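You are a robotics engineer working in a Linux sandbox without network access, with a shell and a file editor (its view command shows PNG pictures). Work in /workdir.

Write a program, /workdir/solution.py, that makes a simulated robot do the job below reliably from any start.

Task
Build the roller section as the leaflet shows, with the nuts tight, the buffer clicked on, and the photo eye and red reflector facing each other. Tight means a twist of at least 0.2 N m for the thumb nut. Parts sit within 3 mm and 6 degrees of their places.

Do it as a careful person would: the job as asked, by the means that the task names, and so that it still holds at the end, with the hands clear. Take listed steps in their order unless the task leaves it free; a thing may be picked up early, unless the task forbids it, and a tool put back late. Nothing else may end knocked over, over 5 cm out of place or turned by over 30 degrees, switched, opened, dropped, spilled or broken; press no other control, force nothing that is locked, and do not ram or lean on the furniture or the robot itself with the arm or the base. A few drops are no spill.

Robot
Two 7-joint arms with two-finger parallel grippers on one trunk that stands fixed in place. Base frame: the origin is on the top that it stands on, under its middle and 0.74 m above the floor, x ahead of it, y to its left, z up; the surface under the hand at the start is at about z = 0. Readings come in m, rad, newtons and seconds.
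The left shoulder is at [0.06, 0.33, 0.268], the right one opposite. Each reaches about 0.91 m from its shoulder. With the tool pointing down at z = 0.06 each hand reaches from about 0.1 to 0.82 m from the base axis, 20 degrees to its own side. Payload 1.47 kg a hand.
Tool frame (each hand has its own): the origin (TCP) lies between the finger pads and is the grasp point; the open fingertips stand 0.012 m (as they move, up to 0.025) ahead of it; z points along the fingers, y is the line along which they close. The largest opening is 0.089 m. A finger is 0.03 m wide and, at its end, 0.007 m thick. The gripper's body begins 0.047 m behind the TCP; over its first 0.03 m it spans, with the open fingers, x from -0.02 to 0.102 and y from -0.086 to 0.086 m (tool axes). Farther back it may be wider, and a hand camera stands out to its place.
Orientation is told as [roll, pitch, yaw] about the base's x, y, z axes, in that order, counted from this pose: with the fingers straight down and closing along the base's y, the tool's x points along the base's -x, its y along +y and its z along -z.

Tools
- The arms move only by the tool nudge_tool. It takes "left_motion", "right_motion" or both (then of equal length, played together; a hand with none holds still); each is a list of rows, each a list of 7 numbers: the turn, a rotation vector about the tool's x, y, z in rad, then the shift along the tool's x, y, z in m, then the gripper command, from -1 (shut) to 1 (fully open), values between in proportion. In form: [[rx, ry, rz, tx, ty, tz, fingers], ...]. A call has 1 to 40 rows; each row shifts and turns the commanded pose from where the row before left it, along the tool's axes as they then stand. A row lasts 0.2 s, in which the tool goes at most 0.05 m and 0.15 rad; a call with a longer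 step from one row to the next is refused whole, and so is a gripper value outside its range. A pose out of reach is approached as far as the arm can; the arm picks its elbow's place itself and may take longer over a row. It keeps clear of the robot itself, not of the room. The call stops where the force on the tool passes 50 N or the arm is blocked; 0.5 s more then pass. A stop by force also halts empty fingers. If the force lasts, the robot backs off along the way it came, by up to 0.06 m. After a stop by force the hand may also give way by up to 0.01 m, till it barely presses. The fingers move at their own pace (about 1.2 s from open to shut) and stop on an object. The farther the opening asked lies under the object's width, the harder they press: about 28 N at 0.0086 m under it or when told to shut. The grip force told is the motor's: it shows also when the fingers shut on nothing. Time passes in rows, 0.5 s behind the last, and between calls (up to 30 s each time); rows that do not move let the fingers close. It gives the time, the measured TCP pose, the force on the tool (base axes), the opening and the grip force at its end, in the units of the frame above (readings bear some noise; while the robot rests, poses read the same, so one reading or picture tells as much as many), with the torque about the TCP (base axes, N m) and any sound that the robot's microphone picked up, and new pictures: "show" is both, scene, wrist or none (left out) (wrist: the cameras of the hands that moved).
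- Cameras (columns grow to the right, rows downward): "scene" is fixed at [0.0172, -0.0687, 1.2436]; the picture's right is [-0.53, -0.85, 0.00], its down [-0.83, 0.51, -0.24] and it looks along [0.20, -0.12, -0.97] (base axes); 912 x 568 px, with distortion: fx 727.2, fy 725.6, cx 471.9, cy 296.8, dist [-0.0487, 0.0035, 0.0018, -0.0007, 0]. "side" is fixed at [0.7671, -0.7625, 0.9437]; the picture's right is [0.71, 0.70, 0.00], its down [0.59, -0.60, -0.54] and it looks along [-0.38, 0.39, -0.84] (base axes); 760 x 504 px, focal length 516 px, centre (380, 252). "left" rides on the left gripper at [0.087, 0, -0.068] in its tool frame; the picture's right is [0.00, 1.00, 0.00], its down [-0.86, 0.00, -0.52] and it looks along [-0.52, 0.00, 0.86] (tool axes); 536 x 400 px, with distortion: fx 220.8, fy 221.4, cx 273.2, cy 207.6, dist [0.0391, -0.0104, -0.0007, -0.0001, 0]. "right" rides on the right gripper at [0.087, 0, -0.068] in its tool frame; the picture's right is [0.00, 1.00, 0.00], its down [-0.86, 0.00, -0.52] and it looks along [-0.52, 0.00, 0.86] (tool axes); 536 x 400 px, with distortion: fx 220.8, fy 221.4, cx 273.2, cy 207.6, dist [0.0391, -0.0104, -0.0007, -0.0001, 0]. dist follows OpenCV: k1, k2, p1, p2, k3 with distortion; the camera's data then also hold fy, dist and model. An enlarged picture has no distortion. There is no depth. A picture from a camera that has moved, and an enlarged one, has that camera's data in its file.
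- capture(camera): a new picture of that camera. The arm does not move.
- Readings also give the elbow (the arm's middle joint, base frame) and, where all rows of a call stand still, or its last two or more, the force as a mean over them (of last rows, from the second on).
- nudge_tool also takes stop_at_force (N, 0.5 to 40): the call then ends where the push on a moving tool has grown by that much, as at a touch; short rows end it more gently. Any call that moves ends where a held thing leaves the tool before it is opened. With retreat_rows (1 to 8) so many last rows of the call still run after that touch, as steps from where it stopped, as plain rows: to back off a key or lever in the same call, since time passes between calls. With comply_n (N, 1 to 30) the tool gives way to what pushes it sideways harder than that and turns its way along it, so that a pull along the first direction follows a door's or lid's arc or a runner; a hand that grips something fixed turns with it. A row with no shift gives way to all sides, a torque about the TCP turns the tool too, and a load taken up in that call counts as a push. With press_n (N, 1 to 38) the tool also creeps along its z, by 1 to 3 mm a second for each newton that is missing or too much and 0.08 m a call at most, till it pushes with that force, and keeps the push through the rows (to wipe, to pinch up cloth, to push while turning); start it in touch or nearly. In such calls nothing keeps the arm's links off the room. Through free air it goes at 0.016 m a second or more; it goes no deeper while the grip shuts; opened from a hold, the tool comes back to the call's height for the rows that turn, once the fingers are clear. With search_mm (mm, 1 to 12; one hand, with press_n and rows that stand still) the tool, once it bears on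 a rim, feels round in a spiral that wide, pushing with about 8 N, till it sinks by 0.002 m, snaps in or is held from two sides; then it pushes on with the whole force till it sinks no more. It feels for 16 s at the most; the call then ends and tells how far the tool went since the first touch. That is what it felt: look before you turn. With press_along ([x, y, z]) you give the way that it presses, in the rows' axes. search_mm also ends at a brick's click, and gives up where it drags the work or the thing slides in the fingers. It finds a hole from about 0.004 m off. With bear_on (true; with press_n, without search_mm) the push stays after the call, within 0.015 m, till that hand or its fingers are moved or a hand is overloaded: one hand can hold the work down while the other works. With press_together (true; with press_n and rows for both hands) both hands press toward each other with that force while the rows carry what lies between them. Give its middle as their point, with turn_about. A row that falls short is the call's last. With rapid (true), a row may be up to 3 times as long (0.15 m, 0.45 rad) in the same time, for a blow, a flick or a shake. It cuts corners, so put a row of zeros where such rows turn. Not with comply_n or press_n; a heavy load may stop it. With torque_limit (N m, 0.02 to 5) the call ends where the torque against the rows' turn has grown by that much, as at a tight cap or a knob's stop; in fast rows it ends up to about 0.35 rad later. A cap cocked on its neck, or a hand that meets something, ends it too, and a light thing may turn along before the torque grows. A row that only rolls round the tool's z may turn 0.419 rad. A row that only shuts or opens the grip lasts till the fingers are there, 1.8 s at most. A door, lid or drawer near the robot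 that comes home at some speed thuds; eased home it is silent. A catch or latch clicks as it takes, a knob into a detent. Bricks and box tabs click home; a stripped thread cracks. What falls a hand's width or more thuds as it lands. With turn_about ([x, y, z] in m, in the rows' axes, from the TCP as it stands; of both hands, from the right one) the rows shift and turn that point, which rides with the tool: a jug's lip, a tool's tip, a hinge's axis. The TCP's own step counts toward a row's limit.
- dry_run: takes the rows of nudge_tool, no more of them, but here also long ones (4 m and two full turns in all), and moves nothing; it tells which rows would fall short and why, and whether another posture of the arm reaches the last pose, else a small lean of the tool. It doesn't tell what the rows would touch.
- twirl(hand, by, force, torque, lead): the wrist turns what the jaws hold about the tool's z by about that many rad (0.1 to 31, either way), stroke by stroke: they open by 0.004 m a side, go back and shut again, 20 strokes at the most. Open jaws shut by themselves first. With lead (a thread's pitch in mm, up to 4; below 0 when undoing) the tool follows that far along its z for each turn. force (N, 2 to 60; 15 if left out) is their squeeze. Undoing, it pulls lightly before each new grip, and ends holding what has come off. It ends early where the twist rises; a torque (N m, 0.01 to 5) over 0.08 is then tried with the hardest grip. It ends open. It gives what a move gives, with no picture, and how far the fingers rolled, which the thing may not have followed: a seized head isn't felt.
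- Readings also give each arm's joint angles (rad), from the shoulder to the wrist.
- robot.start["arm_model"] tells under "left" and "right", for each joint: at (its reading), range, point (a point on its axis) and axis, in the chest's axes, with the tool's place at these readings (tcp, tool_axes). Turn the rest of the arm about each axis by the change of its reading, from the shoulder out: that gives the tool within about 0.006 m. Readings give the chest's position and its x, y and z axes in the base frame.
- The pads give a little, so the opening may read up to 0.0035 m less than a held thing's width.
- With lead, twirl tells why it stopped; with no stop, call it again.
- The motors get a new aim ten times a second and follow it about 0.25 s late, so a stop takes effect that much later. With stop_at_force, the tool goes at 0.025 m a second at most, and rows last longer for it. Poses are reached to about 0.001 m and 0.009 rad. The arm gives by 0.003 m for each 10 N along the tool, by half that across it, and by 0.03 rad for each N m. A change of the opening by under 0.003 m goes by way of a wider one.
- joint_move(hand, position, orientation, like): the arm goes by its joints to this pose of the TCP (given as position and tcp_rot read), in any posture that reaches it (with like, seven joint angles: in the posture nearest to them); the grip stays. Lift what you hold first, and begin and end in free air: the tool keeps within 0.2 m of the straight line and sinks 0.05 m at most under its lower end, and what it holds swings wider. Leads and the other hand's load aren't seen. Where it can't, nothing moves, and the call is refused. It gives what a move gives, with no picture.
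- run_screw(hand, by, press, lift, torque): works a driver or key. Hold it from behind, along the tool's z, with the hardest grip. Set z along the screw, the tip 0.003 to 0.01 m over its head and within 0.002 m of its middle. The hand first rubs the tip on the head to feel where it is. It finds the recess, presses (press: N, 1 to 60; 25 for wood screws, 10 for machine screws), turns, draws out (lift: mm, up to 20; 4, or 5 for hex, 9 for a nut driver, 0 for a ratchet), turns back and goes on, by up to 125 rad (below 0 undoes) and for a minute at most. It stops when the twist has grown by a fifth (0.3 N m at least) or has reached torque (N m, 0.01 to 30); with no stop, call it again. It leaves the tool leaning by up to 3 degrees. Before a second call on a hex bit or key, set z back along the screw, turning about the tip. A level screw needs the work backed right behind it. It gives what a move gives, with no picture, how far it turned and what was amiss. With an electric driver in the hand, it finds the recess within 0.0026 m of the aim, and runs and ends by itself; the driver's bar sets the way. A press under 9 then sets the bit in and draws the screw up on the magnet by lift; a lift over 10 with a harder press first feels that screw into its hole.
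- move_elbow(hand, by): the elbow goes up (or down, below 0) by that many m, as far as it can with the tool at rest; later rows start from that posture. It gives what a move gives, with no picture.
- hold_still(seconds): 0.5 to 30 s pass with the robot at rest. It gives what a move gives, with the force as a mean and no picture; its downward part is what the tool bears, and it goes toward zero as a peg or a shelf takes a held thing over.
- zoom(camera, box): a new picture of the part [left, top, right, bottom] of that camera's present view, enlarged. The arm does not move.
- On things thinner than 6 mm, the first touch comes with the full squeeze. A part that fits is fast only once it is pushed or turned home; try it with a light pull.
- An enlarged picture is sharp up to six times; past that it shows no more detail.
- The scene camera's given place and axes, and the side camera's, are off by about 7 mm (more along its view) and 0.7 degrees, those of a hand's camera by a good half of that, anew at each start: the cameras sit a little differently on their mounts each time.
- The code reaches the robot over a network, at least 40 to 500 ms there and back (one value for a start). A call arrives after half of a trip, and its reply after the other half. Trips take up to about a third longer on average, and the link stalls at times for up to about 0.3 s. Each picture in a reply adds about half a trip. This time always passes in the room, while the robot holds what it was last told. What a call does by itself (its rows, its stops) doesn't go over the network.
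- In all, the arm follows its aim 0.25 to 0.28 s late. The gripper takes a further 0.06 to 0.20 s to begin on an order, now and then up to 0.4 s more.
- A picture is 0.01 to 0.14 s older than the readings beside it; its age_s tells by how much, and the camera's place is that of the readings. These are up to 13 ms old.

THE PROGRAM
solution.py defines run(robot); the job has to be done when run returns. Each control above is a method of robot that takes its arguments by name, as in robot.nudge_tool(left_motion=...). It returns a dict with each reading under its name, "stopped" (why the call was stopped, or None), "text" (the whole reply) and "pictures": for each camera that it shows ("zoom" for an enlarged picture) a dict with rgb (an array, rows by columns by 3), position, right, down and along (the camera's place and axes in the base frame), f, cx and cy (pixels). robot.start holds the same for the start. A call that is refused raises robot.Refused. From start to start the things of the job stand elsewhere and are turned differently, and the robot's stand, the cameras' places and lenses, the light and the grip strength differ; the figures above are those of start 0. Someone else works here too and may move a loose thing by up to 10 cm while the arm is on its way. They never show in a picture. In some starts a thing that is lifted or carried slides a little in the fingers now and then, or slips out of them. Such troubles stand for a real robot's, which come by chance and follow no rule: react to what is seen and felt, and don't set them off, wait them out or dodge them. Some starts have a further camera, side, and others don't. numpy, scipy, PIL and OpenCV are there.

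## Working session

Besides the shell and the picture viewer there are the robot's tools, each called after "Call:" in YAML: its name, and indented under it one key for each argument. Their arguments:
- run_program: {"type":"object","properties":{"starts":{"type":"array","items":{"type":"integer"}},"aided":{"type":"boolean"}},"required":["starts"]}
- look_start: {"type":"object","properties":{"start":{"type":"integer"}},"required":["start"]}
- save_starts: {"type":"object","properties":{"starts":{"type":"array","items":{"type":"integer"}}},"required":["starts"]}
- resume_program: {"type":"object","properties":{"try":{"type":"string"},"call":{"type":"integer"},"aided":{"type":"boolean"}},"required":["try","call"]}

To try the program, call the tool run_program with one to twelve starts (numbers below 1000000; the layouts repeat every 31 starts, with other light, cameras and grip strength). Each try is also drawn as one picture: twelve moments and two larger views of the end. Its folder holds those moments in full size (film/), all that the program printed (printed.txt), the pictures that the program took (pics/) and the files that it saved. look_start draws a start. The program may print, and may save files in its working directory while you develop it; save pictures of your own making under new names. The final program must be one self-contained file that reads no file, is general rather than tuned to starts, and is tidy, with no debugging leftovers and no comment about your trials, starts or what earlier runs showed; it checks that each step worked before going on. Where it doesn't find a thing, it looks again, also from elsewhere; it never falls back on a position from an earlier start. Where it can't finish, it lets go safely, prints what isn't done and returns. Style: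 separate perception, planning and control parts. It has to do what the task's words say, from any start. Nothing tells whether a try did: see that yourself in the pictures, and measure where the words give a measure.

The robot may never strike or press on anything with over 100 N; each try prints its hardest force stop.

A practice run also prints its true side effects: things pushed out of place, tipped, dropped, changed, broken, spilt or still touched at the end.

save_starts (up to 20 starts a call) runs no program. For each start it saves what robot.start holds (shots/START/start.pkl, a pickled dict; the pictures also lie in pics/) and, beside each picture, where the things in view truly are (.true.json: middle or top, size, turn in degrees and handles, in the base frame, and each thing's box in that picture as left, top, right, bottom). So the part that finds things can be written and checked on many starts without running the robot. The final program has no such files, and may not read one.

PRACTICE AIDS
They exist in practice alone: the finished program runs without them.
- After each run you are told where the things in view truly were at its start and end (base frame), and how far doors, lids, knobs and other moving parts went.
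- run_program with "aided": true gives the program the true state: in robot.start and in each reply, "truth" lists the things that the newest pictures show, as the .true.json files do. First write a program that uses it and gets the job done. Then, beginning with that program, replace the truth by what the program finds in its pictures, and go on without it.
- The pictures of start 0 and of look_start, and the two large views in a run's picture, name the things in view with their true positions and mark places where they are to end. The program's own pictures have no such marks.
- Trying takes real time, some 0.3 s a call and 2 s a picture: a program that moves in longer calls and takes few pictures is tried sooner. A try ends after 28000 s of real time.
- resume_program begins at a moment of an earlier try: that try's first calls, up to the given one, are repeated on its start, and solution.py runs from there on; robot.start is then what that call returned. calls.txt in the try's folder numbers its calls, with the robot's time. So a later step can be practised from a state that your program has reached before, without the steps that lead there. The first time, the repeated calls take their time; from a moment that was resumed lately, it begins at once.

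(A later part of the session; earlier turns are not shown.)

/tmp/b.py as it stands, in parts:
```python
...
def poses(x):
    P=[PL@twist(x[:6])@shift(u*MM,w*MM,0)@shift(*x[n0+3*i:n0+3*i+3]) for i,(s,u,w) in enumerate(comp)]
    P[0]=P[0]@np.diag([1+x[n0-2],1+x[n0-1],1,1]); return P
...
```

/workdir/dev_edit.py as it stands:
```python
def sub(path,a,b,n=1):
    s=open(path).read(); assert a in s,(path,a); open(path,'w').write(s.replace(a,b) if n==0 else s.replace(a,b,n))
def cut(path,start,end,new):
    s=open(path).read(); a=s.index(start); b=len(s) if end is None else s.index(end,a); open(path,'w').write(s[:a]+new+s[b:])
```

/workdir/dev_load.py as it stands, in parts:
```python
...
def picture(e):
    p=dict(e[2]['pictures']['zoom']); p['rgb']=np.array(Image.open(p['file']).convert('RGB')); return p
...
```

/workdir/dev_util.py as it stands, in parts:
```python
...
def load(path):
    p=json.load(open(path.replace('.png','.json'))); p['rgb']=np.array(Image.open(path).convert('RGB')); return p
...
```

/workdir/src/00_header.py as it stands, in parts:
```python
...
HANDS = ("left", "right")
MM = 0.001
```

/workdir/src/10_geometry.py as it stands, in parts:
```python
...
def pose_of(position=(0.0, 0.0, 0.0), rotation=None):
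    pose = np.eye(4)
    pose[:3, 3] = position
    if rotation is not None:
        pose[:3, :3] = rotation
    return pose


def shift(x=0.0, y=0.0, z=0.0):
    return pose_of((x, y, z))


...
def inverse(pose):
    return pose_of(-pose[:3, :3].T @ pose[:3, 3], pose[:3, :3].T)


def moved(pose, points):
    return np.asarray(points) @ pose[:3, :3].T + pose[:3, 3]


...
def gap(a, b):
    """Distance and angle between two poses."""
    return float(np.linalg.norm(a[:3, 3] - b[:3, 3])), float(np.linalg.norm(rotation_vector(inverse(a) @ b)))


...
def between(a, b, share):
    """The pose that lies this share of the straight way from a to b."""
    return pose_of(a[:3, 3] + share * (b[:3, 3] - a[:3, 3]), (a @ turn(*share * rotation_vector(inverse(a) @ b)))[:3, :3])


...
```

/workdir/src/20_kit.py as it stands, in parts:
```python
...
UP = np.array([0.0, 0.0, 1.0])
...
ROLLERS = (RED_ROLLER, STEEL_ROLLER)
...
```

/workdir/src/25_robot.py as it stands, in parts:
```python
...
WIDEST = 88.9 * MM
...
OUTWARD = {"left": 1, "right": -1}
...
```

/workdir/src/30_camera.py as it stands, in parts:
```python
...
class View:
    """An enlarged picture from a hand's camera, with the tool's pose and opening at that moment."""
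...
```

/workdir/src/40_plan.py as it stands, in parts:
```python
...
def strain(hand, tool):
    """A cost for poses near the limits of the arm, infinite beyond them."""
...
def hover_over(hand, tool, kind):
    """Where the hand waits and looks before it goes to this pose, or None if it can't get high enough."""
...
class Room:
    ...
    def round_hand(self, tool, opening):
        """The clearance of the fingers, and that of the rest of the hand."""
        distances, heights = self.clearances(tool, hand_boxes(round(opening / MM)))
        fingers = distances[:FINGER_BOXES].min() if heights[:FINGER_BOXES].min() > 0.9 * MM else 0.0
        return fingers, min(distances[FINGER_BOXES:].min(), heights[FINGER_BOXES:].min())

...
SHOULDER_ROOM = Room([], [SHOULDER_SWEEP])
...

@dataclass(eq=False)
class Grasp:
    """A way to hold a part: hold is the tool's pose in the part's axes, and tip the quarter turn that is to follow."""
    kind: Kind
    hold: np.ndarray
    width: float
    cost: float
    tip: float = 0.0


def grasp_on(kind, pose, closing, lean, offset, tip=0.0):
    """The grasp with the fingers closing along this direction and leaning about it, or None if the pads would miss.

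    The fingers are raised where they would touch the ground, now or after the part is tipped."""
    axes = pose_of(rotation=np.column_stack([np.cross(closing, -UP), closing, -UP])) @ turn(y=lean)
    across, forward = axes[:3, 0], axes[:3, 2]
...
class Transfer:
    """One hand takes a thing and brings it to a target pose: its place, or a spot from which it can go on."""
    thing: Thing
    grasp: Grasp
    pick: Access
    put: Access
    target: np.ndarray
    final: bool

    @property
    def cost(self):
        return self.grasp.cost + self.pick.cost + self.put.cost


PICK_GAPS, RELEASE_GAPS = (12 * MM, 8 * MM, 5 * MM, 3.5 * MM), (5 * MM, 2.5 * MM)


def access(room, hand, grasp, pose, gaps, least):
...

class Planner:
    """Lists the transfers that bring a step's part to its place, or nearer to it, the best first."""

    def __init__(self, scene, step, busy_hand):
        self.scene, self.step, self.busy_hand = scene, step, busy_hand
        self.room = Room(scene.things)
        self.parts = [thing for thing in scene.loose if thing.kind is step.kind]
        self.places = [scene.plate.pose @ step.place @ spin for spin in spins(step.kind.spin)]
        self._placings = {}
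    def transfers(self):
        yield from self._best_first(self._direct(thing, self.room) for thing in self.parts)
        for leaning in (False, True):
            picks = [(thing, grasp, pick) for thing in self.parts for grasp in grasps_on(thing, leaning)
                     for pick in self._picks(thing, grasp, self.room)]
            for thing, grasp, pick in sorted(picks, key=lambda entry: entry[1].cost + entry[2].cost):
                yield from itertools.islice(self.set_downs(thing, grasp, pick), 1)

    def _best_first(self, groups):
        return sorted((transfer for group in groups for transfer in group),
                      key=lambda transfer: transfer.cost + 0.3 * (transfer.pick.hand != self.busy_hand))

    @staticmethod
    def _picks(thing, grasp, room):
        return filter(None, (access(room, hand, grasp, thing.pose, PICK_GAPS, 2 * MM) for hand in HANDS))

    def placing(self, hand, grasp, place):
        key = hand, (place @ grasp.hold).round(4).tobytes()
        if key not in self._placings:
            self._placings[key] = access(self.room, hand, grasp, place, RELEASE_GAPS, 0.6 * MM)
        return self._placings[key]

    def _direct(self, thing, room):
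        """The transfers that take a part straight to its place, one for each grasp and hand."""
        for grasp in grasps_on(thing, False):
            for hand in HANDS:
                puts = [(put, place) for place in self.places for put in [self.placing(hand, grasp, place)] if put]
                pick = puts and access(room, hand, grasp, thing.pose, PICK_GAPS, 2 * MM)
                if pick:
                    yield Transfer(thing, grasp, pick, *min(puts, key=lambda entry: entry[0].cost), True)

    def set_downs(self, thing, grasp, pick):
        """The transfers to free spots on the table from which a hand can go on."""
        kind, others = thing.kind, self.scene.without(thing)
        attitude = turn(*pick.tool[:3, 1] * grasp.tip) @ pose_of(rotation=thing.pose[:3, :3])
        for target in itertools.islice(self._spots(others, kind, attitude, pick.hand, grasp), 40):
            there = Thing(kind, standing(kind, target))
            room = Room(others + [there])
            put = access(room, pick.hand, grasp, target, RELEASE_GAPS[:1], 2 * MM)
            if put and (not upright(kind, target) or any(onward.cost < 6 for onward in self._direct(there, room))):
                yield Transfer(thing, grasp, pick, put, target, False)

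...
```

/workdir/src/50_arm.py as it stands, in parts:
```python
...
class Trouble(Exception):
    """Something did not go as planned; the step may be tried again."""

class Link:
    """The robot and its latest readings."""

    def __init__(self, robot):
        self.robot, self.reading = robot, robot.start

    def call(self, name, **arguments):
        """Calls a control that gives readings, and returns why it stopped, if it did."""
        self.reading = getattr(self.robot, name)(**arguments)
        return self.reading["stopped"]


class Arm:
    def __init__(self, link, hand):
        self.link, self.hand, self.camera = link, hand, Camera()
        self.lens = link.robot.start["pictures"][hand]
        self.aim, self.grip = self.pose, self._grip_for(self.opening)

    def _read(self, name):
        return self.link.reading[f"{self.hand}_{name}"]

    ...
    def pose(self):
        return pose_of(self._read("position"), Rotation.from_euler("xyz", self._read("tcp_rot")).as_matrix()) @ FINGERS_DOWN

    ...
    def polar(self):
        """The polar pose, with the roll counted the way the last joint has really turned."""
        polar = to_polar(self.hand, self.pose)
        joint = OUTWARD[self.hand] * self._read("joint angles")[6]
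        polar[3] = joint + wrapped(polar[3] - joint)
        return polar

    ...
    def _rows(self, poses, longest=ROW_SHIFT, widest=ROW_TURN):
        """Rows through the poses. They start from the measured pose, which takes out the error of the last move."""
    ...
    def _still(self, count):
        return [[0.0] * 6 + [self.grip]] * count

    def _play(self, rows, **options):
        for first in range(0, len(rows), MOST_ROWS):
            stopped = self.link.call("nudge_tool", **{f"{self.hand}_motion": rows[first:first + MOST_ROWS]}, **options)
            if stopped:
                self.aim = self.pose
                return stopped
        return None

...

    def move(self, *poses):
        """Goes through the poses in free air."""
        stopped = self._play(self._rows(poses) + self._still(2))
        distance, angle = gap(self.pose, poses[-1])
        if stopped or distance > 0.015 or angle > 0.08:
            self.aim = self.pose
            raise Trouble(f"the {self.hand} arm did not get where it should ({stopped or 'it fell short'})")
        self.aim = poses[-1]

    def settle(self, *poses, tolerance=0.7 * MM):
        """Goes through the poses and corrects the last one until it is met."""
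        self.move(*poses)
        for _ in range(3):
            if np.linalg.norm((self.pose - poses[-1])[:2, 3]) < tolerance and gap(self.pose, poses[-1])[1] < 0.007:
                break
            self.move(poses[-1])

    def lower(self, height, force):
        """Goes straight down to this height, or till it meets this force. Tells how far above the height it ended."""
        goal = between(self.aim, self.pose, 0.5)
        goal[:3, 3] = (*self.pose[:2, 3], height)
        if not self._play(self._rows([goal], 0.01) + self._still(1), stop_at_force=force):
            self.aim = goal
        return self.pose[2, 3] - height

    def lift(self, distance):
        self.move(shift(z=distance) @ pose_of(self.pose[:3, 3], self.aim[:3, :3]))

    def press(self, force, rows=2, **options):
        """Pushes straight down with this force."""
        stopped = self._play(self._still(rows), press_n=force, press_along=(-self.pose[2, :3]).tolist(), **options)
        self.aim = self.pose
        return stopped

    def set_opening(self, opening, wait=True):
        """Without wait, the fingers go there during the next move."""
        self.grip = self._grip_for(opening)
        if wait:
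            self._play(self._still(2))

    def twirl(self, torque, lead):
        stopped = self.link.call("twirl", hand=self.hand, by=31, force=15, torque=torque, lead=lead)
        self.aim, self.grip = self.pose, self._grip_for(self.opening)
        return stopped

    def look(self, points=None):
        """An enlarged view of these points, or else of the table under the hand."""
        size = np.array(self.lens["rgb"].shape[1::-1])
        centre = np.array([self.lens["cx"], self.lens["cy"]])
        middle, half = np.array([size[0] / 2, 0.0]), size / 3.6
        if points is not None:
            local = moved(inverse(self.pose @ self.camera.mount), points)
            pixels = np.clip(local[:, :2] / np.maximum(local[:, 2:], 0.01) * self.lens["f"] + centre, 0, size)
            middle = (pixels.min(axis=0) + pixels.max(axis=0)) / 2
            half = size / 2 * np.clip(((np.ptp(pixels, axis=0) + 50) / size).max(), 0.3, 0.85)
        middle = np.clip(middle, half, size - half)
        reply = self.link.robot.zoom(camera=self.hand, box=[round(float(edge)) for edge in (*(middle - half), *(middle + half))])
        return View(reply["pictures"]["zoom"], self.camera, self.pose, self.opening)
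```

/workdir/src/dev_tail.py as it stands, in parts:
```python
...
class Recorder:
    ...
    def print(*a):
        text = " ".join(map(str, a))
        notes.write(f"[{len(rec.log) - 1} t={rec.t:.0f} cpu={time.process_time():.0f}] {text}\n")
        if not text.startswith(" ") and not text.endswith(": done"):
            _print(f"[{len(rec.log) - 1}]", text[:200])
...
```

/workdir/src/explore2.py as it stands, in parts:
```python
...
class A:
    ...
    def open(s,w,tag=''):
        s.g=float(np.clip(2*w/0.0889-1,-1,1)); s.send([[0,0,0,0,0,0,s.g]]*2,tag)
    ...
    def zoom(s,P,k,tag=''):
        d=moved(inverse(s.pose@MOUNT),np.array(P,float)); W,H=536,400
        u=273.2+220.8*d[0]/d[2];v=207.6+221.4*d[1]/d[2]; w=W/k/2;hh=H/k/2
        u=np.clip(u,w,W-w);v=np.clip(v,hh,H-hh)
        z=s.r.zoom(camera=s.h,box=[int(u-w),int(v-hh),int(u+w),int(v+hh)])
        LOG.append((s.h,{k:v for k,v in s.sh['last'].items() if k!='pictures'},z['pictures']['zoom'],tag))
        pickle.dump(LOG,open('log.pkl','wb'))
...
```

```bash
cd /workdir && ./py - <<'E'
import pickle
log=pickle.load(open('runs/015_start9/log.pkl','rb'))
for i,e in enumerate(log):
    if e[0]=='twirl': print(i,e[1]); print(e[2]['text'][:1500]); print(list(e[2].keys())); break
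for i in (309,310,311,422,423): print(i,log[i][0],{k:v for k,v in log[i][1].items() if 'motion' not in k}, log[i][2]['text'][:500].replace('\n',' | '))
E
```

```text
311 {'hand': 'left', 'by': 31, 'force': 15, 'torque': 0.3, 'lead': 1.0}
t: 784.0
left_position: [0.5065, 0.138, 0.0929]
left_tcp_rot: [-0.024, -0.023, -0.043]
left_ft_force: [-0.4, 0.9, 0.2]
left_mean force: [0.27, 0.26, 0.09]
left_torque: [0.01, 0.0, -0.01]
left_opening: 0.0378
left_grasp_force: 0.1
left_joint angles: [-0.003, 0.248, 0.412, 2.185, -0.129, 0.703, -2.693]
left_elbow: [0.178, 0.3062, 0.5391]
right_position: [0.1001, -0.8272, 0.3617]
right_tcp_rot: [0.002, 0.0, 1.656]
right_ft_force: [0.1, 0.2, -0.2]
right_mean force: [0.04, 0.21, -0.1]
right_torque: [-0.04, -0.03, 0.03]
right_opening: 0.0264
right_grasp_force: 0.1
right_joint angles: [-0.648, 0.124, -0.913, 1.564, 0.098, 1.503, -0.077]
right_elbow: [0.0902, -0.4033, 0.5557]
chest position: [-0.0, 0.0001, 0.2681]
chest axes: [[1.0, 0.0, 0.0], [0.0, 1.0, 0.0], [0.0, 0.0, 1.0]]
fingers rolled: 18.326
strokes: 7
['stopped', 'text', 't', 'left_position', 'left_tcp_rot', 'left_ft_force', 'left_mean force', 'left_torque', 'left_opening', 'left_grasp_force', 'left_joint angles', 'left_elbow', 'right_position', 'right_tcp_rot', 'right_ft_force', 'right_mean force', 'right_torque', 'right_opening', 'right_grasp_force', 'right_joint angles', 'right_elbow', 'chest position', 'chest axes', 'fingers rolled', 'strokes', 'truth', 'pictures']
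309 nudge_tool {'stop_at_force': 8} t: 704.2 | left_position: [0.5088, 0.1372, 0.1005] | left_tcp_rot: [0.0, -0.002, 2.586] | left_ft_force: [-0.8, -0.9, -0.7] | left_torque: [-0.02, 0.0, -0.02] | left_opening: 0.0254 | left_grasp_force: 28.5 | left_joint angles: [0.752, 0.251, -0.356, 2.14, 0.124, 0.771, -0.237] | left_elbow: [0.1595, 0.2622, 0.5383] | right_position: [0.1001, -0.8272, 0.3617] | right_tcp_rot: [0.002, 0.0, 1.656] | right_ft_force: [0.0, 0.4, 0.3] | right_torque: [-0.06, -0.03, -0.01] | right_opening: 0.0264 | right_grasp_force: 0.1 | right_jo
310 nudge_tool {'press_n': 8, 'press_along': [0.0019999986666669333, 1.0842021724855044e-19, 0.9999980000006669], 'search_mm': 3} t: 719.4 | left_position: [0.5057, 0.1388, 0.0973] | left_tcp_rot: [0.009, 0.037, 2.583] | left_ft_force: [0.8, 0.5, 0.4] | left_mean force: [0.93, -0.19, 6.81] | left_torque: [-0.01, 0.01, 0.04] | left_opening: 0.0248 | left_grasp_force: 27.4 | left_joint angles: [0.723, 0.225, -0.328, 2.192, 0.133, 0.705, -0.255] | left_elbow: [0.1566, 0.2699, 0.5443] | right_position: [0.1001, -0.8272, 0.3617] | right_tcp_rot: [0.002, 0.0, 1.656] | right_ft_force: [0.4, -0.1, 0.8] | right_mean force: [0.03, -0.05, -0.03] | right_torque:
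311 twirl {'hand': 'left', 'by': 31, 'force': 15, 'torque': 0.3, 'lead': 1.0} t: 784.0 | left_position: [0.5065, 0.138, 0.0929] | left_tcp_rot: [-0.024, -0.023, -0.043] | left_ft_force: [-0.4, 0.9, 0.2] | left_mean force: [0.27, 0.26, 0.09] | left_torque: [0.01, 0.0, -0.01] | left_opening: 0.0378 | left_grasp_force: 0.1 | left_joint angles: [-0.003, 0.248, 0.412, 2.185, -0.129, 0.703, -2.693] | left_elbow: [0.178, 0.3062, 0.5391] | right_position: [0.1001, -0.8272, 0.3617] | right_tcp_rot: [0.002, 0.0, 1.656] | right_ft_force: [0.1, 0.2, -0.2] | right_mean force: [0.04, 0.21, -0.1] | right_torque: [
422 nudge_tool {'stop_at_force': 8} t: 1234.7 | left_position: [0.4268, -0.1875, 0.0893] | left_tcp_rot: [-0.002, -0.002, 3.121] | left_ft_force: [2.2, 0.4, 3.9] | left_torque: [-0.01, 0.07, -0.01] | left_opening: 0.0246 | left_grasp_force: 28.2 | left_joint angles: [0.656, 0.745, 0.408, 1.436, -0.319, 1.028, 1.112] | left_elbow: [0.2321, 0.1708, 0.4518] | right_position: [0.1017, -0.8262, 0.361] | right_tcp_rot: [-0.002, 0.002, 1.651] | right_ft_force: [-0.1, -0.1, 0.3] | right_torque: [0.02, -0.01, 0.01] | right_opening: 0.0382 | right_grasp_force: 0.0 | rig
423 nudge_tool {'press_n': 28, 'press_along': [0.0019999986666669337, 0.0019999946666709335, 0.9999960000053337]} t: 1237.2 | left_position: [0.4272, -0.1891, 0.0892] | left_tcp_rot: [-0.004, 0.0, 3.117] | left_ft_force: [-4.6, 9.3, 27.4] | left_mean force: [-4.18, 8.2, 23.82] | left_torque: [0.47, 0.32, -0.1] | left_opening: 0.0246 | left_grasp_force: 27.9 | left_joint angles: [0.661, 0.752, 0.405, 1.424, -0.321, 1.035, 1.112] | left_elbow: [0.2326, 0.1694, 0.4508] | right_position: [0.1016, -0.8262, 0.3612] | right_tcp_rot: [-0.003, 0.002, 1.651] | right_ft_force: [0.1, 0.0, 0.2] | right_mean force: [-0.33, 0.09, -0.16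] | right_torq
```

```bash
cd /workdir && ./tr 015_start5 118 160 q | cut -c1-250 | grep -v zoom; ./tr 015_start5 241 253 q | cut -c1-250 | grep -v zoom; ./py - <<'E'
import pickle,numpy as np
log=pickle.load(open('/workdir/runs/015_start5/log.pkl','rb'))
m=log[0][2]['arm_model']
for h in m:
    print(h)
    d=m[h]
    for k,v in d.items(): print(' ',k,v)
E
```

```text
118 nudge l 28r d[399.3 -937.5 -189.5] g37  -> t299 [100.4 829.0 358.6] [-0.002 0.000 -1.658] F[0.4 -0.7 0.1] T[-0.01 -0.01 0.00] o36.7 q[0.52 -0.81 -1.34 1.51 -0.80 1.78 0.55]
119 dry_r r 17r d[-14.4 -1262.7 302.8] g26  right hand would fall short: row 9, 10, 11, 12, 13, 14 (row 9: joint 1 at its end (1 is at the shoul
120 dry_r r 17r d[-18.3 -1258.9 302.8] g26  right hand would fall short: row 9, 10, 11, 12, 13, 14 (row 9: joint 1 at its end (1 is at the shoul
121 dry_r r 17r d[-59.0 -1249.0 302.8] g26  right hand would fall short: row 9, 10, 11, 12, 13, 14 (row 9: joint 1 at its end (1 is at the shoul
122 dry_r r 17r d[-68.0 -1244.8 302.7] g26  right hand would fall short: row 9, 10, 11, 12, 13, 14 (row 9: joint 1 at its end (1 is at the shoul
123 dry_r r 20r d[-190.2 -923.0 324.8] g26  right hand would fall short: row 9, 10, 11, 12, 13, 14, 15 (row 9: joint 1 at its end (1 is at the s
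124 dry_r r 19r d[-203.7 -926.8 324.8] g26  right hand would fall short: row 9, 10, 11, 12, 13, 14 (row 9: joint 1 at its end (1 is at the shoul
125 dry_r r 20r d[-228.6 -904.9 324.8] g26  right hand would fall short: row 9, 10, 11, 12, 13, 14, 15 (row 9: joint 1 at its end (1 is at the s
126 dry_r r 20r d[-239.0 -903.5 324.7] g26  right hand would fall short: row 9, 10, 11, 12, 13, 14, 15 (row 9: joint 1 at its end (1 is at the s
127 dry_r r 19r d[-229.1 -923.4 284.8] g26  right hand would fall short: row 10, 11, 12, 13 (row 10: joint 1 at its end (1 is at the shoulder); 
128 dry_r r 20r d[-215.1 -919.7 283.3] g26  right hand would fall short: row 9, 10, 11, 12, 13, 14 (row 9: joint 1 at its end (1 is at the shoul
129 dry_r r 19r d[-304.1 -900.0 230.2] g26  every row is in reach
130 nudge r 39r d[156.5 -1478.8 291.4] g39  -> t319 [214.3 221.2 170.8] [0.002 0.526 -1.558] F[0.0 0.7 -0.5] T[0.00 0.00 0.00] o39.8 q[3.06 -1.11 -1.56 2.11 -1.43 0.87 0.52]
132 nudge r 4r d[14.9 -11.5 85.6] g39  -> t320 [214.6 221.4 171.1] [0.002 0.525 -1.560] F[0.4 0.2 0.2] T[0.02 -0.03 0.02] o39.8 q[3.06 -1.11 -1.56 2.11 -1.43 0.87 0.52]
    # steel roller in slot 3: the right arm did not get where it should (it fell short)
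133 nudge r 3r d[0.0 0.0 0.0] g39  -> t321 [214.6 221.4 171.1] [0.002 0.525 -1.560] F[0.3 0.5 0.4] T[0.02 -0.01 0.01] o39.8 q[3.06 -1.11 -1.56 2.11 -1.43 0.87 0.52]
134 dry_r r 9r d[-116.5 316.4 136.4] g39  right hand would fall short: row 1, 2, 3, 4, 5, 6 (row 1: joint 1 at its end (1 is at the shoulder);
135 dry_r r 9r d[-124.7 297.6 130.7] g39  right hand would fall short: row 1, 2, 3, 4, 5, 6 (row 1: joint 1 at its end (1 is at the shoulder);
136 dry_r r 9r d[-94.1 311.4 136.0] g39  right hand would fall short: row 1, 2, 3, 4, 5, 6 (row 1: joint 1 at its end (1 is at the shoulder);
137 dry_r r 9r d[-102.5 292.4 130.2] g39  right hand would fall short: row 1, 2, 3, 4, 5, 6 (row 1: joint 1 at its end (1 is at the shoulder);
138 dry_r r 12r d[-292.3 656.1 158.4] g39  right hand would fall short: row 1, 2, 3, 4, 5, 6, 7 (row 1: joint 1 at its end (1 is at the shoulde
139 dry_r r 11r d[-310.1 629.8 152.7] g39  right hand would fall short: row 1, 2, 3, 4, 5, 6 (row 1: joint 1 at its end (1 is at the shoulder);
140 dry_r r 12r d[-263.7 655.5 158.0] g39  right hand would fall short: row 1, 2, 3, 4, 5, 6, 7 (row 1: joint 1 at its end (1 is at the shoulde
141 dry_r r 12r d[-273.5 633.7 152.2] g39  right hand would fall short: row 1, 2, 3, 4, 5, 6, 7 (row 1: joint 1 at its end (1 is at the shoulde
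142 dry_r r 10r d[-311.6 625.2 66.4] g39  right hand would fall short: row 1, 2, 3, 4 (row 1: joint 1 at its end (1 is at the shoulder); short
143 dry_r r 11r d[-294.0 650.8 71.0] g39  right hand would fall short: row 1, 2, 3, 4, 5 (row 1: joint 1 at its end (1 is at the shoulder); sh
144 dry_r r 10r d[-286.5 578.7 -10.6] g39  right hand would fall short: row 1, 2, 3 (row 1: joint 1 at its end (1 is at the shoulder); short by
145 dry_r r 10r d[-310.7 579.5 -23.5] g39  right hand would fall short: row 2, 3 (row 2: joint 1 at its end (1 is at the shoulder); short by 0.
146 dry_r r 10r d[-299.1 598.1 -25.0] g39  right hand would fall short: row 1, 2, 3 (row 1: joint 1 at its end (1 is at the shoulder); short by
147 nudge r 39r d[-271.4 1441.3 -323.3] g39  -> t346 [99.6 -827.8 363.3] [0.002 0.005 1.660] F[-0.4 0.1 0.5] T[0.01 0.01 0.00] o39.8 q[0.59 -0.99 -1.19 1.48 -0.98 1.94 0.64]
148 dry_r l 19r d[215.8 406.1 162.5] g37  every row is in reach
149 nudge l 26r d[47.2 761.1 89.9] g39  -> t352 [251.9 230.8 171.6] [0.004 -0.525 1.602] F[-0.7 0.6 -0.3] T[-0.02 -0.04 0.03] o38.9 q[1.71 -0.72 -0.78 2.64 -0.65 1.63 -0.19]
151 nudge l 4r d[-7.4 4.3 82.1] g39  -> t354 [243.8 277.2 105.6] [0.000 -0.523 1.597] F[0.4 -0.9 0.5] T[0.00 -0.02 -0.02] o38.9 q[1.60 -0.80 -0.90 2.86 -0.84 1.50 -0.18]
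152 nudge l 3r d[-0.1 -2.3 1.7] g39  -> t355 [247.2 277.5 103.7] [0.000 -0.523 1.595] F[0.0 -0.1 -0.4] T[0.04 -0.04 0.00] o38.9 q[1.60 -0.78 -0.92 2.85 -0.85 1.49 -0.18]
153 nudge l 3r d[-0.8 1.1 -0.1] g39  -> t356 [247.0 278.6 104.6] [0.000 -0.523 1.595] F[0.3 0.7 0.2] T[0.00 0.02 -0.01] o38.9 q[1.59 -0.79 -0.91 2.85 -0.85 1.50 -0.18]
154 nudge l 7r d[30.2 -0.0 52.3] g39 stop_at_force=6 -> t360 [247.6 278.2 44.9] [0.000 -0.523 1.595] F[1.4 0.6 1.9] T[0.04 0.06 0.02] o38.9 q[1.71 -0.56 -1.15 2.89 -0.96 1.21 -0.13]
155 nudge l 2r d[0.0 0.0 0.0] g0  -> t361 [247.2 278.3 44.8] [0.000 -0.523 1.595] F[-1.1 -0.1 1.0] T[-0.04 0.03 -0.02] o31.7 q[1.71 -0.56 -1.15 2.90 -0.96 1.21 -0.13]
157 nudge l 6r d[-19.0 -1.1 -133.6] g0  -> t364 [248.3 226.9 168.6] [0.000 -0.523 1.595] F[-0.7 0.2 -0.2] T[-0.02 0.03 0.00] o0.1 q[1.74 -0.72 -0.79 2.65 -0.65 1.63 -0.17] STOP stopped in row 6 (left hand): the held thing left the tool; the commanded
    # steel roller in slot 3: the left arm did not get where it should (stopped in row 6 (left hand): the held thing left the tool; the commanded pose is now the measured one)
158 nudge l 3r d[-0.7 0.0 -1.2] g0  -> t365 [247.7 227.2 170.0] [0.000 -0.523 1.595] F[0.2 0.2 -0.2] T[0.05 -0.01 0.00] o0.1 q[1.73 -0.72 -0.79 2.65 -0.65 1.63 -0.17]
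159 nudge l 12r d[-5.5 -45.4 -188.0] g0  -> t368 [297.2 200.0 360.7] [-0.002 0.000 2.637] F[0.5 0.5 0.0] T[0.02 0.00 -0.02] o0.1 q[1.42 -0.87 -0.52 2.23 -0.39 1.71 0.50]
241 nudge l 30r d[460.9 -1039.5 -192.3] g37  -> t514 [106.4 829.4 360.8] [-0.004 0.000 -1.665] F[0.8 0.2 -0.1] T[0.01 -0.01 0.01] o36.7 q[0.47 -0.56 -1.51 1.52 -0.56 1.65 0.40]
242 dry_r r 17r d[-138.8 -1189.4 301.1] g39  right hand would fall short: row 8, 9, 10, 11, 12, 13, 14 (row 8: joint 1 at its end (1 is at the sh
243 dry_r r 17r d[-149.1 -1186.6 301.0] g39  right hand would fall short: row 9, 10, 11, 12, 13, 14 (row 9: joint 1 at its end (1 is at the shoul
244 dry_r r 18r d[-126.0 -1186.1 301.1] g39  right hand would fall short: row 8, 9, 10, 11, 12, 13, 14, 15 (row 8: joint 1 at its end (1 is at th
245 dry_r r 23r d[-462.9 -713.8 323.1] g39  right hand would fall short: row 8, 9, 10, 11, 12, 13, 14, 15 (row 8: joint 1 at its end (1 is at th
246 dry_r r 22r d[-478.7 -728.0 323.0] g39  right hand would fall short: row 9, 10, 11, 12, 13, 14 (row 9: joint 1 at its end (1 is at the shoul
247 dry_r r 23r d[-458.8 -704.1 323.1] g39  right hand would fall short: row 8, 9, 10, 11, 12, 13, 14, 15 (row 8: joint 1 at its end (1 is at th
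248 dry_r r 21r d[-548.3 -693.2 101.4] g39  every row is in reach
249 nudge r 38r d[148.8 -1462.6 286.4] g56  -> t528 [200.3 213.9 168.6] [-0.003 0.522 -1.543] F[0.8 0.3 0.5] T[0.00 0.01 0.01] o56.3 q[3.05 -1.09 -1.56 2.15 -1.41 0.85 0.53]
251 nudge r 4r d[8.1 1.0 87.1] g56  -> t529 [200.8 216.8 164.2] [-0.003 0.522 -1.545] F[0.0 0.2 0.2] T[0.00 -0.04 -0.03] o56.3 q[3.06 -1.07 -1.59 2.14 -1.41 0.83 0.53]
    # steel roller in slot 5: the right arm did not get where it should (it fell short)
252 nudge r 3r d[2.9 -0.0 -5.0] g56  -> t530 [200.4 217.2 169.8] [-0.003 0.522 -1.545] F[-0.1 0.8 -0.4] T[0.00 0.01 -0.01] o56.3 q[3.06 -1.07 -1.57 2.14 -1.40 0.83 0.53]
253 dry_r r 9r d[-173.9 385.6 136.3] g56  right hand would fall short: row 1, 2, 3, 4, 5, 6 (row 1: joint 1 at its end (1 is at the shoulder);
left
  at [1.06971, -0.43703, -0.40335, 2.12721, -0.16877, 1.42244, -2.41588]
  range [[-3.05433, 3.05433], [-2.02458, 2.05949], [-3.05433, 3.05433], [-0.05236, 3.15905], [-3.05433, 3.05433], [-1.65806, 3.10669], [-3.05433, 3.05433]]
  point [[0.06, 0.33, 0.0], [0.06, 0.33, 0.0], [0.0004, 0.4388, 0.2655], [0.0395, 0.4103, 0.2859], [0.3099, 0.1876, 0.3108], [0.3099, 0.1876, 0.3108], [0.3668, 0.1372, 0.2138]]
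  axis [[0.0, 0.0, -1.0], [0.8771, 0.4803, 0.0], [0.2033, -0.3712, -0.906], [0.6359, 0.7537, -0.1661], [-0.7396, 0.6566, 0.148], [0.6639, 0.7478, 0.0], [0.0001, 0.0, 1.0]]
  slides [False, False, False, False, False, False, False]
  tcp [0.3667, 0.1372, 0.064]
  tool_axes [[-1.0, 0.0002, 0.0001], [0.0002, 1.0, 0.0], [-0.0001, 0.0, -1.0]]
right
  at [1.42401, -0.53983, -0.84439, 2.13017, -0.40143, 1.40377, -2.41431]
  range [[-3.05433, 3.05433], [-2.02458, 2.05949], [-3.05433, 3.05433], [-0.05236, 3.15905], [-3.05433, 3.05433], [-1.65806, 3.10669], [-3.05433, 3.05433]]
  point [[0.06, -0.33, 0.0], [0.06, -0.33, 0.0], [0.038, -0.479, 0.2514], [0.0812, -0.4552, 0.2693], [0.3626, -0.2456, 0.2829], [0.3626, -0.2456, 0.2829], [0.4195, -0.1952, 0.1859]]
  axis [[0.0, 0.0, 1.0], [-0.9892, 0.1463, 0.0], [-0.0752, -0.5085, 0.8578], [-0.5632, 0.7315, 0.3843], [0.7374, 0.6548, -0.1658], [-0.6642, 0.7476, -0.0011], [0.0011, -0.0004, -1.0]]
  slides [False, False, False, False, False, False, False]
  tcp [0.4197, -0.1952, 0.0361]
  tool_axes [[-1.0, 0.0009, -0.0011], [0.0009, 1.0, -0.0004], [0.0011, -0.0004, -1.0]]
```

```bash
cd /workdir && cat > /tmp/e1.py <<'E'
from dev_edit import *
P='src/40_plan.py'
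cut(P,'@dataclass(eq=False)\nclass Access:','@dataclass(eq=False)\nclass Transfer:','''@dataclass(eq=False)
class Access:
    """How a hand gets to a tool pose: from which hover and direction, and how wide its open fingers are there."""
    hand: str
    tool: np.ndarray
    hover: np.ndarray
    back: np.ndarray
    opening: float
    cost: float

    def before(self, tool, distance):
        return shift(*distance * self.back) @ tool


''')
cut(P,'PICK_GAPS, RELEASE_GAPS =','class Planner:','''PICK_GAPS, RELEASE_GAPS = np.array([12, 8, 5, 3.5, 2.4, 1.6]) * MM, np.array([5, 2.5]) * MM
NEAR, NEARER = 0.06, 0.032


def access(room, hand, grasp, pose, gaps, least):
    """The way to a part in this pose with the best of the fingers' gaps, or None where there is no room for it."""
    tool = pose @ grasp.hold
    cost, hover = strain(hand, tool), hover_over(hand, tool, grasp.kind)
    if cost == np.inf or hover is None:
        return None
    openings = np.minimum(WIDEST, grasp.width + 2 * gaps)
    (fingers, body), opening = max(((room.round_hand(tool, opening), float(opening)) for opening in openings),
                                   key=lambda entry: min(entry[0][0], entry[0][1] / 3))
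    if fingers < least or body < 5 * MM:
        return None
    for back in (UP, -tool[:3, 2]):
        way = (shift(*NEARER / 2 * back) @ tool, shift(*NEARER * back) @ tool, shift(*NEAR * back) @ tool, hover)
        spaces = np.min([room.round_hand(above, opening) for above in way], axis=0)
        if spaces[0] >= least and spaces[1] >= 5 * MM:
            crowding = 3 * max(0.0, 1 - fingers / gaps[1]) + 3 * max(0.0, 1 - min(body, spaces[1]) / (20 * MM))
            crowding += 2 * (SHOULDER_ROOM.round_hand(tool, opening)[1] < 2 * MM)
            return Access(hand, tool, hover, back, opening, cost + crowding)
    return None


def picking(room, hand, grasp, pose):
    """Rollers lie close together, but they are round and guide the fingers in."""
    return access(room, hand, grasp, pose, PICK_GAPS, (0.2 if grasp.kind in ROLLERS else 2) * MM)


''')
sub(P,'''                     for pick in self._picks(thing, grasp, self.room)]''','''                     for pick in (picking(self.room, hand, grasp, thing.pose) for hand in HANDS) if pick]''')
cut(P,'    @staticmethod\n    def _picks','    def placing','')
sub(P,'RELEASE_GAPS, 0.6 * MM)','RELEASE_GAPS, 0.2 * MM)')
sub(P,'puts and access(room, hand, grasp, thing.pose, PICK_GAPS, 2 * MM)','puts and picking(room, hand, grasp, thing.pose)')
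sub(P,'RELEASE_GAPS[:1], 2 * MM)','RELEASE_GAPS, 4 * MM)')

A='src/50_arm.py'
cut(A,'class Link:','class Arm:','''class Link:
    """The robot, its latest readings, and the sounds that it has heard."""

    def __init__(self, robot):
        self.robot, self.reading, self.sounds = robot, robot.start, ""

    def call(self, name, **arguments):
        """Calls a control that gives readings, and returns why it stopped, if it did."""
        self.reading = getattr(self.robot, name)(**arguments)
        self.sounds += str(self.reading.get("heard") or "")
        return self.reading["stopped"]


''')
sub(A,'''    @staticmethod
    def _grip_for''','''    @property
    def wound_up(self):
        """Whether the first and the third joint have drifted against each other, which uses up their range."""
        angles = self._read("joint angles")
        return abs(angles[0] - angles[2]) > 1.3

    @staticmethod
    def _grip_for''')
cut(A,'    def move(self, *poses):','    def press(','''    def move(self, *poses):
        """Goes through the poses in free air."""
        for way in (poses, poses[-1:]):
            stopped = self._play(self._rows(way) + self._still(2))
            distance, angle = gap(self.pose, poses[-1])
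            arrived = not stopped and distance < 0.008 and angle < 0.06
            self.aim = poses[-1] if arrived else self.pose
            if arrived:
                return
            if stopped or distance > 0.05:
                break
        raise Trouble(f"the {self.hand} arm did not get where it should ({stopped or 'it fell short'})")

    def settle(self, goal, tolerance=0.7 * MM):
        """Corrects the pose until this one is met."""
        for _ in range(4):
            distance, angle = gap(self.pose, goal)
            if np.linalg.norm((self.pose - goal)[:2, 3]) < tolerance and distance < 3 * MM and angle < 0.007:
                break
            self.move(goal)

    def approach(self, goal, force):
        """Goes slowly to this pose, or till it meets this force. Tells how far from the pose it ended."""
        if not self._play(self._rows([goal], 0.01) + self._still(1), stop_at_force=force):
            self.aim = goal
        return gap(self.pose, goal)[0]

    def lower(self, height, force):
        """Goes straight down to this height, or till it meets this force. Tells how far above the height it ended."""
        self.approach(pose_of((*self.pose[:2, 3], height), between(self.aim, self.pose, 0.5)[:3, :3]), force)
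        return self.pose[2, 3] - height

    def unwind(self):
        """Takes the posture that leaves the joints the most range. The hand has to be high over the table."""
        half = -OUTWARD[self.hand] * float(self.polar[1]) / 2
        try:
            self.link.call("joint_move", hand=self.hand, position=list(self._read("position")),
                           orientation=list(self._read("tcp_rot")), like=[half, 0.1, half, 1.55, 0.0, 1.5, 0.0])
        except self.link.robot.Refused:
            return
        self.aim = self.pose

''')
cut(A,'    def twirl(',None,'''    def twirl(self, torque, lead):
        """Turns what is between the fingers on. Tells how far, and whether it has come to this torque."""
        stopped = self.link.call("twirl", hand=self.hand, by=31, force=15, torque=torque, lead=lead)
        self.aim, self.grip = self.pose, self._grip_for(self.opening)
        return self.link.reading.get("fingers rolled", 0.0), "rose to the torque" in (stopped or "")

    def look(self, thing=None, share=0.56):
        """An enlarged view of this thing, or else of the table under the hand, that takes this share of the picture."""
        size = np.array(self.lens["rgb"].shape[1::-1])
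        middle, half = np.array([size[0] / 2, 0.0]), share * size / 2
        if thing:
            local = moved(inverse(self.pose @ self.camera.mount) @ thing.pose, thing.kind.shape.corners)
            pixels = local[:, :2] / np.maximum(local[:, 2:], 0.01) * self.lens["f"] + (self.lens["cx"], self.lens["cy"])
            low, high = np.clip([pixels.min(axis=0) - 25, pixels.max(axis=0) + 25], 0, size)
            half = size / 2 * np.clip(((high - low) / size).max(), 0.3, 0.85)
            middle = np.array([(low[0] + high[0]) / 2, max((low[1] + high[1]) / 2, high[1] - half[1])])
        middle = np.clip(middle, half, size - half)
        reply = self.link.robot.zoom(camera=self.hand, box=[round(float(edge)) for edge in (*(middle - half), *(middle + half))])
        return View(reply["pictures"]["zoom"], self.camera, self.pose, self.opening)
''')
E
./py /tmp/e1.py; ./py - <<'E'
import pickle,glob
for run in ('015_start9','015_start5'):
    log=pickle.load(open(f'/workdir/runs/{run}/log.pkl','rb'))
    for i,e in enumerate(log):
        if e[2].get('heard'): print(run,i,e[0],repr(e[2]['heard']))
E
cat dev_gt.py; ls shots | head -40; ls shots/0 shots/0/pics; cat runs/015_start5/printed.txt | tail -12 | cut -c1-400
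```

```text
015_start9 422 nudge_tool 'snap'
015_start5 200 nudge_tool 'thud'
# truth -> (kind, pose); needs the kit in the namespace
def truth_poses(things):
    out=[]
    for t in things:
        c=np.array(t['centre']); y=np.radians(t['yaw']); n=t['name']
        k={'conveyor bed plate':PLATE,'slotted side rail':RAIL,'guide bar':BAR,'steel roller':STEEL_ROLLER,'red rubber roller':RED_ROLLER,'end stop':STOP,'post sleeve':SLEEVE,'photo eye':EYE,'reflector':REFLECTOR}.get(n)
        if k is None: continue
        if k is PLATE: c[2]=0
        if k in(STOP,EYE): y+=np.pi/2
        if k is REFLECTOR: y-=np.pi/2
        P=flat_pose(c[0],c[1],y,c[2])
        if k in(EYE,REFLECTOR): P=P@shift(-k.shape.middle[0])
        out.append((k,P))
    return out
0
1
10
11
12
13
14
15
16
17
18
19
2
20
21
22
23
24
25
26
27
28
29
3
30
4
5
6
7
8
9
shots/0:
pics
start.pkl

shots/0/pics:
000_left.json
000_left.png
000_left.true.json
000_right.json
000_right.png
000_right.true.json
000_scene.json
000_scene.png
000_scene.true.json
000_side.json
000_side.png
000_side.true.json
[132] steel roller in slot 3: the right arm did not get where it should (it fell short)
[157] steel roller in slot 3: the left arm did not get where it should (stopped in row 6 (left hand): the held thing left the tool; the commanded pose is now the measured one)
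[200] steel roller in slot 3: the left arm did not get where it should (stopped in row 9 (left hand): the held thing left the tool; the commanded pose is now the measured one)
[251] steel roller in slot 5: the right arm did not get where it should (it fell short)
[375] thumb nut 1: the right arm did not get where it should (it fell short)
[413] the plate was not recognised
[425] the plate was not recognised
[437] the plate was not recognised
[450] the plate was not recognised
[461] thumb nut 1: the thumb nut does not go into its place
[461] Not finished: recovery with a load is not written
[461] end; built 10 t 1112 cpu 174
```

```bash
cd /workdir && cat dev_truth.py; cat shots/5/pics/000_scene.true.json | head -c 2500; grep -l twirl runs/*/calls.txt; grep twirl runs/01[0-2]*/calls.txt | head -20
```

```text
import json,sys,glob
def things(n):
    out={}
    for f in glob.glob(f'shots/{n}/pics/*.true.json'):
        d=json.load(open(f))
        for t in d['things']:
            out[(t['name'],tuple(t['centre']))]=t
    return list(out.values())
if __name__=='__main__':
    for n in sys.argv[1:]:
        print('start',n)
        for t in sorted(things(n),key=lambda t:t['name']):
            print('  ',t['name'],t['centre'],t['size'],t['yaw'],t['tilt'],{k:v for k,v in t.items() if k not in('name','centre','size','yaw','tilt','box','foot_top_z')})
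{"time_s": 0.0, "things": [{"name": "conveyor bed plate", "centre": [0.421, -0.048, 0.046], "size": [0.363, 0.224, 0.091], "yaw": -84.0, "tilt": 0, "foot_top_z": [0.0, 0.091], "box": [374, 187, 560, 306]}, {"name": "slotted side rail", "centre": [0.388, -0.289, 0.018], "size": [0.316, 0.016, 0.036], "yaw": 3.0, "tilt": 0, "foot_top_z": [0.0, 0.036], "box": [581, 211, 593, 355]}, {"name": "guide bar", "centre": [0.365, -0.399, 0.009], "size": [0.316, 0.016, 0.018], "yaw": -2.0, "tilt": 0, "foot_top_z": [0.0, 0.018], "box": [630, 215, 650, 371]}, {"name": "slotted side rail", "centre": [0.358, -0.348, 0.018], "size": [0.316, 0.016, 0.036], "yaw": -3.0, "tilt": 0, "foot_top_z": [0.0, 0.036], "box": [603, 216, 629, 372]}, {"name": "guide bar", "centre": [0.548, -0.479, 0.009], "size": [0.316, 0.016, 0.018], "yaw": -8.0, "tilt": 0, "foot_top_z": [0.0, 0.018], "box": [665, 137, 699, 283]}, {"name": "steel roller", "centre": [0.202, 0.272, 0.022], "size": [0.152, 0.032, 0.032], "yaw": -88.0, "tilt": 3, "foot_top_z": [0.005, 0.039], "box": [252, 332, 330, 351]}, {"name": "steel roller", "centre": [0.295, 0.274, 0.022], "size": [0.152, 0.032, 0.032], "yaw": -88.0, "tilt": 3, "foot_top_z": [0.005, 0.039], "box": [258, 285, 335, 305]}, {"name": "steel roller", "centre": [0.645, 0.364, 0.016], "size": [0.152, 0.032, 0.032], "yaw": -9.0, "tilt": 0, "foot_top_z": [0.0, 0.032]}, {"name": "red rubber roller", "centre": [0.308, 0.481, 0.016], "size": [0.152, 0.032, 0.032], "yaw": -178.0, "tilt": 0, "foot_top_z": [0.0, 0.032], "box": [184, 244, 209, 318]}, {"name": "steel roller", "centre": [0.249, 0.273, 0.022], "size": [0.152, 0.032, 0.032], "yaw": -88.0, "tilt": 3, "foot_top_z": [0.005, 0.039], "box": [254, 308, 333, 328]}, {"name": "red rubber roller", "centre": [0.388, 0.277, 0.022],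 "size": [0.152, 0.032, 0.032], "yaw": -88.0, "tilt": 3, "foot_top_z": [0.005, 0.039], "box": [264, 240, 341, 259]}, {"name": "end stop", "centre": [0.247, 0.414, 0.031], "size": [0.014, 0.084, 0.062], "yaw": -86.0, "tilt": 0, "foot_top_z": [0.0, 0.062], "box": [209, 287, 232, 335]}, {"name": "post sleeve", "centre": [0.247, -0.035, 0.028], "size": [0.02, 0.02, 0.056], "yaw": 22.0, "tilt": 0, "foot_top_z": [0.0, 0.056], "box": [445, 324, 458, 341]}, {"name": "post sleeve", "centre": [0.133, -0.121, 0.028], "size": [0.02, 0.02, 0.056], "yaw": -32.0, "tilt": 0, "foot_top_z": [0.0, 0.056], "box": [484, 388, 499, 404]}, {"name": "photo eye", "centre": [0.096, 0.033, 0.011], "size": [0.022, 0.03runs/011_start5/calls.txt
runs/012_start5/calls.txt
runs/015_start1/calls.txt
runs/015_start2/calls.txt
runs/015_start5/calls.txt
runs/015_start9/calls.txt
runs/011_start5/calls.txt:52 112.8 s twirl
runs/011_start5/calls.txt:54 178.0 s twirl
runs/011_start5/calls.txt:56 247.8 s twirl
runs/012_start5/calls.txt:52 154.6 s twirl
runs/012_start5/calls.txt:54 223.4 s twirl
runs/012_start5/calls.txt:56 290.9 s twirl
runs/012_start5/calls.txt:70 334.9 s twirl
runs/012_start5/calls.txt:83 378.9 s twirl
runs/012_start5/calls.txt:96 425.2 s twirl
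```

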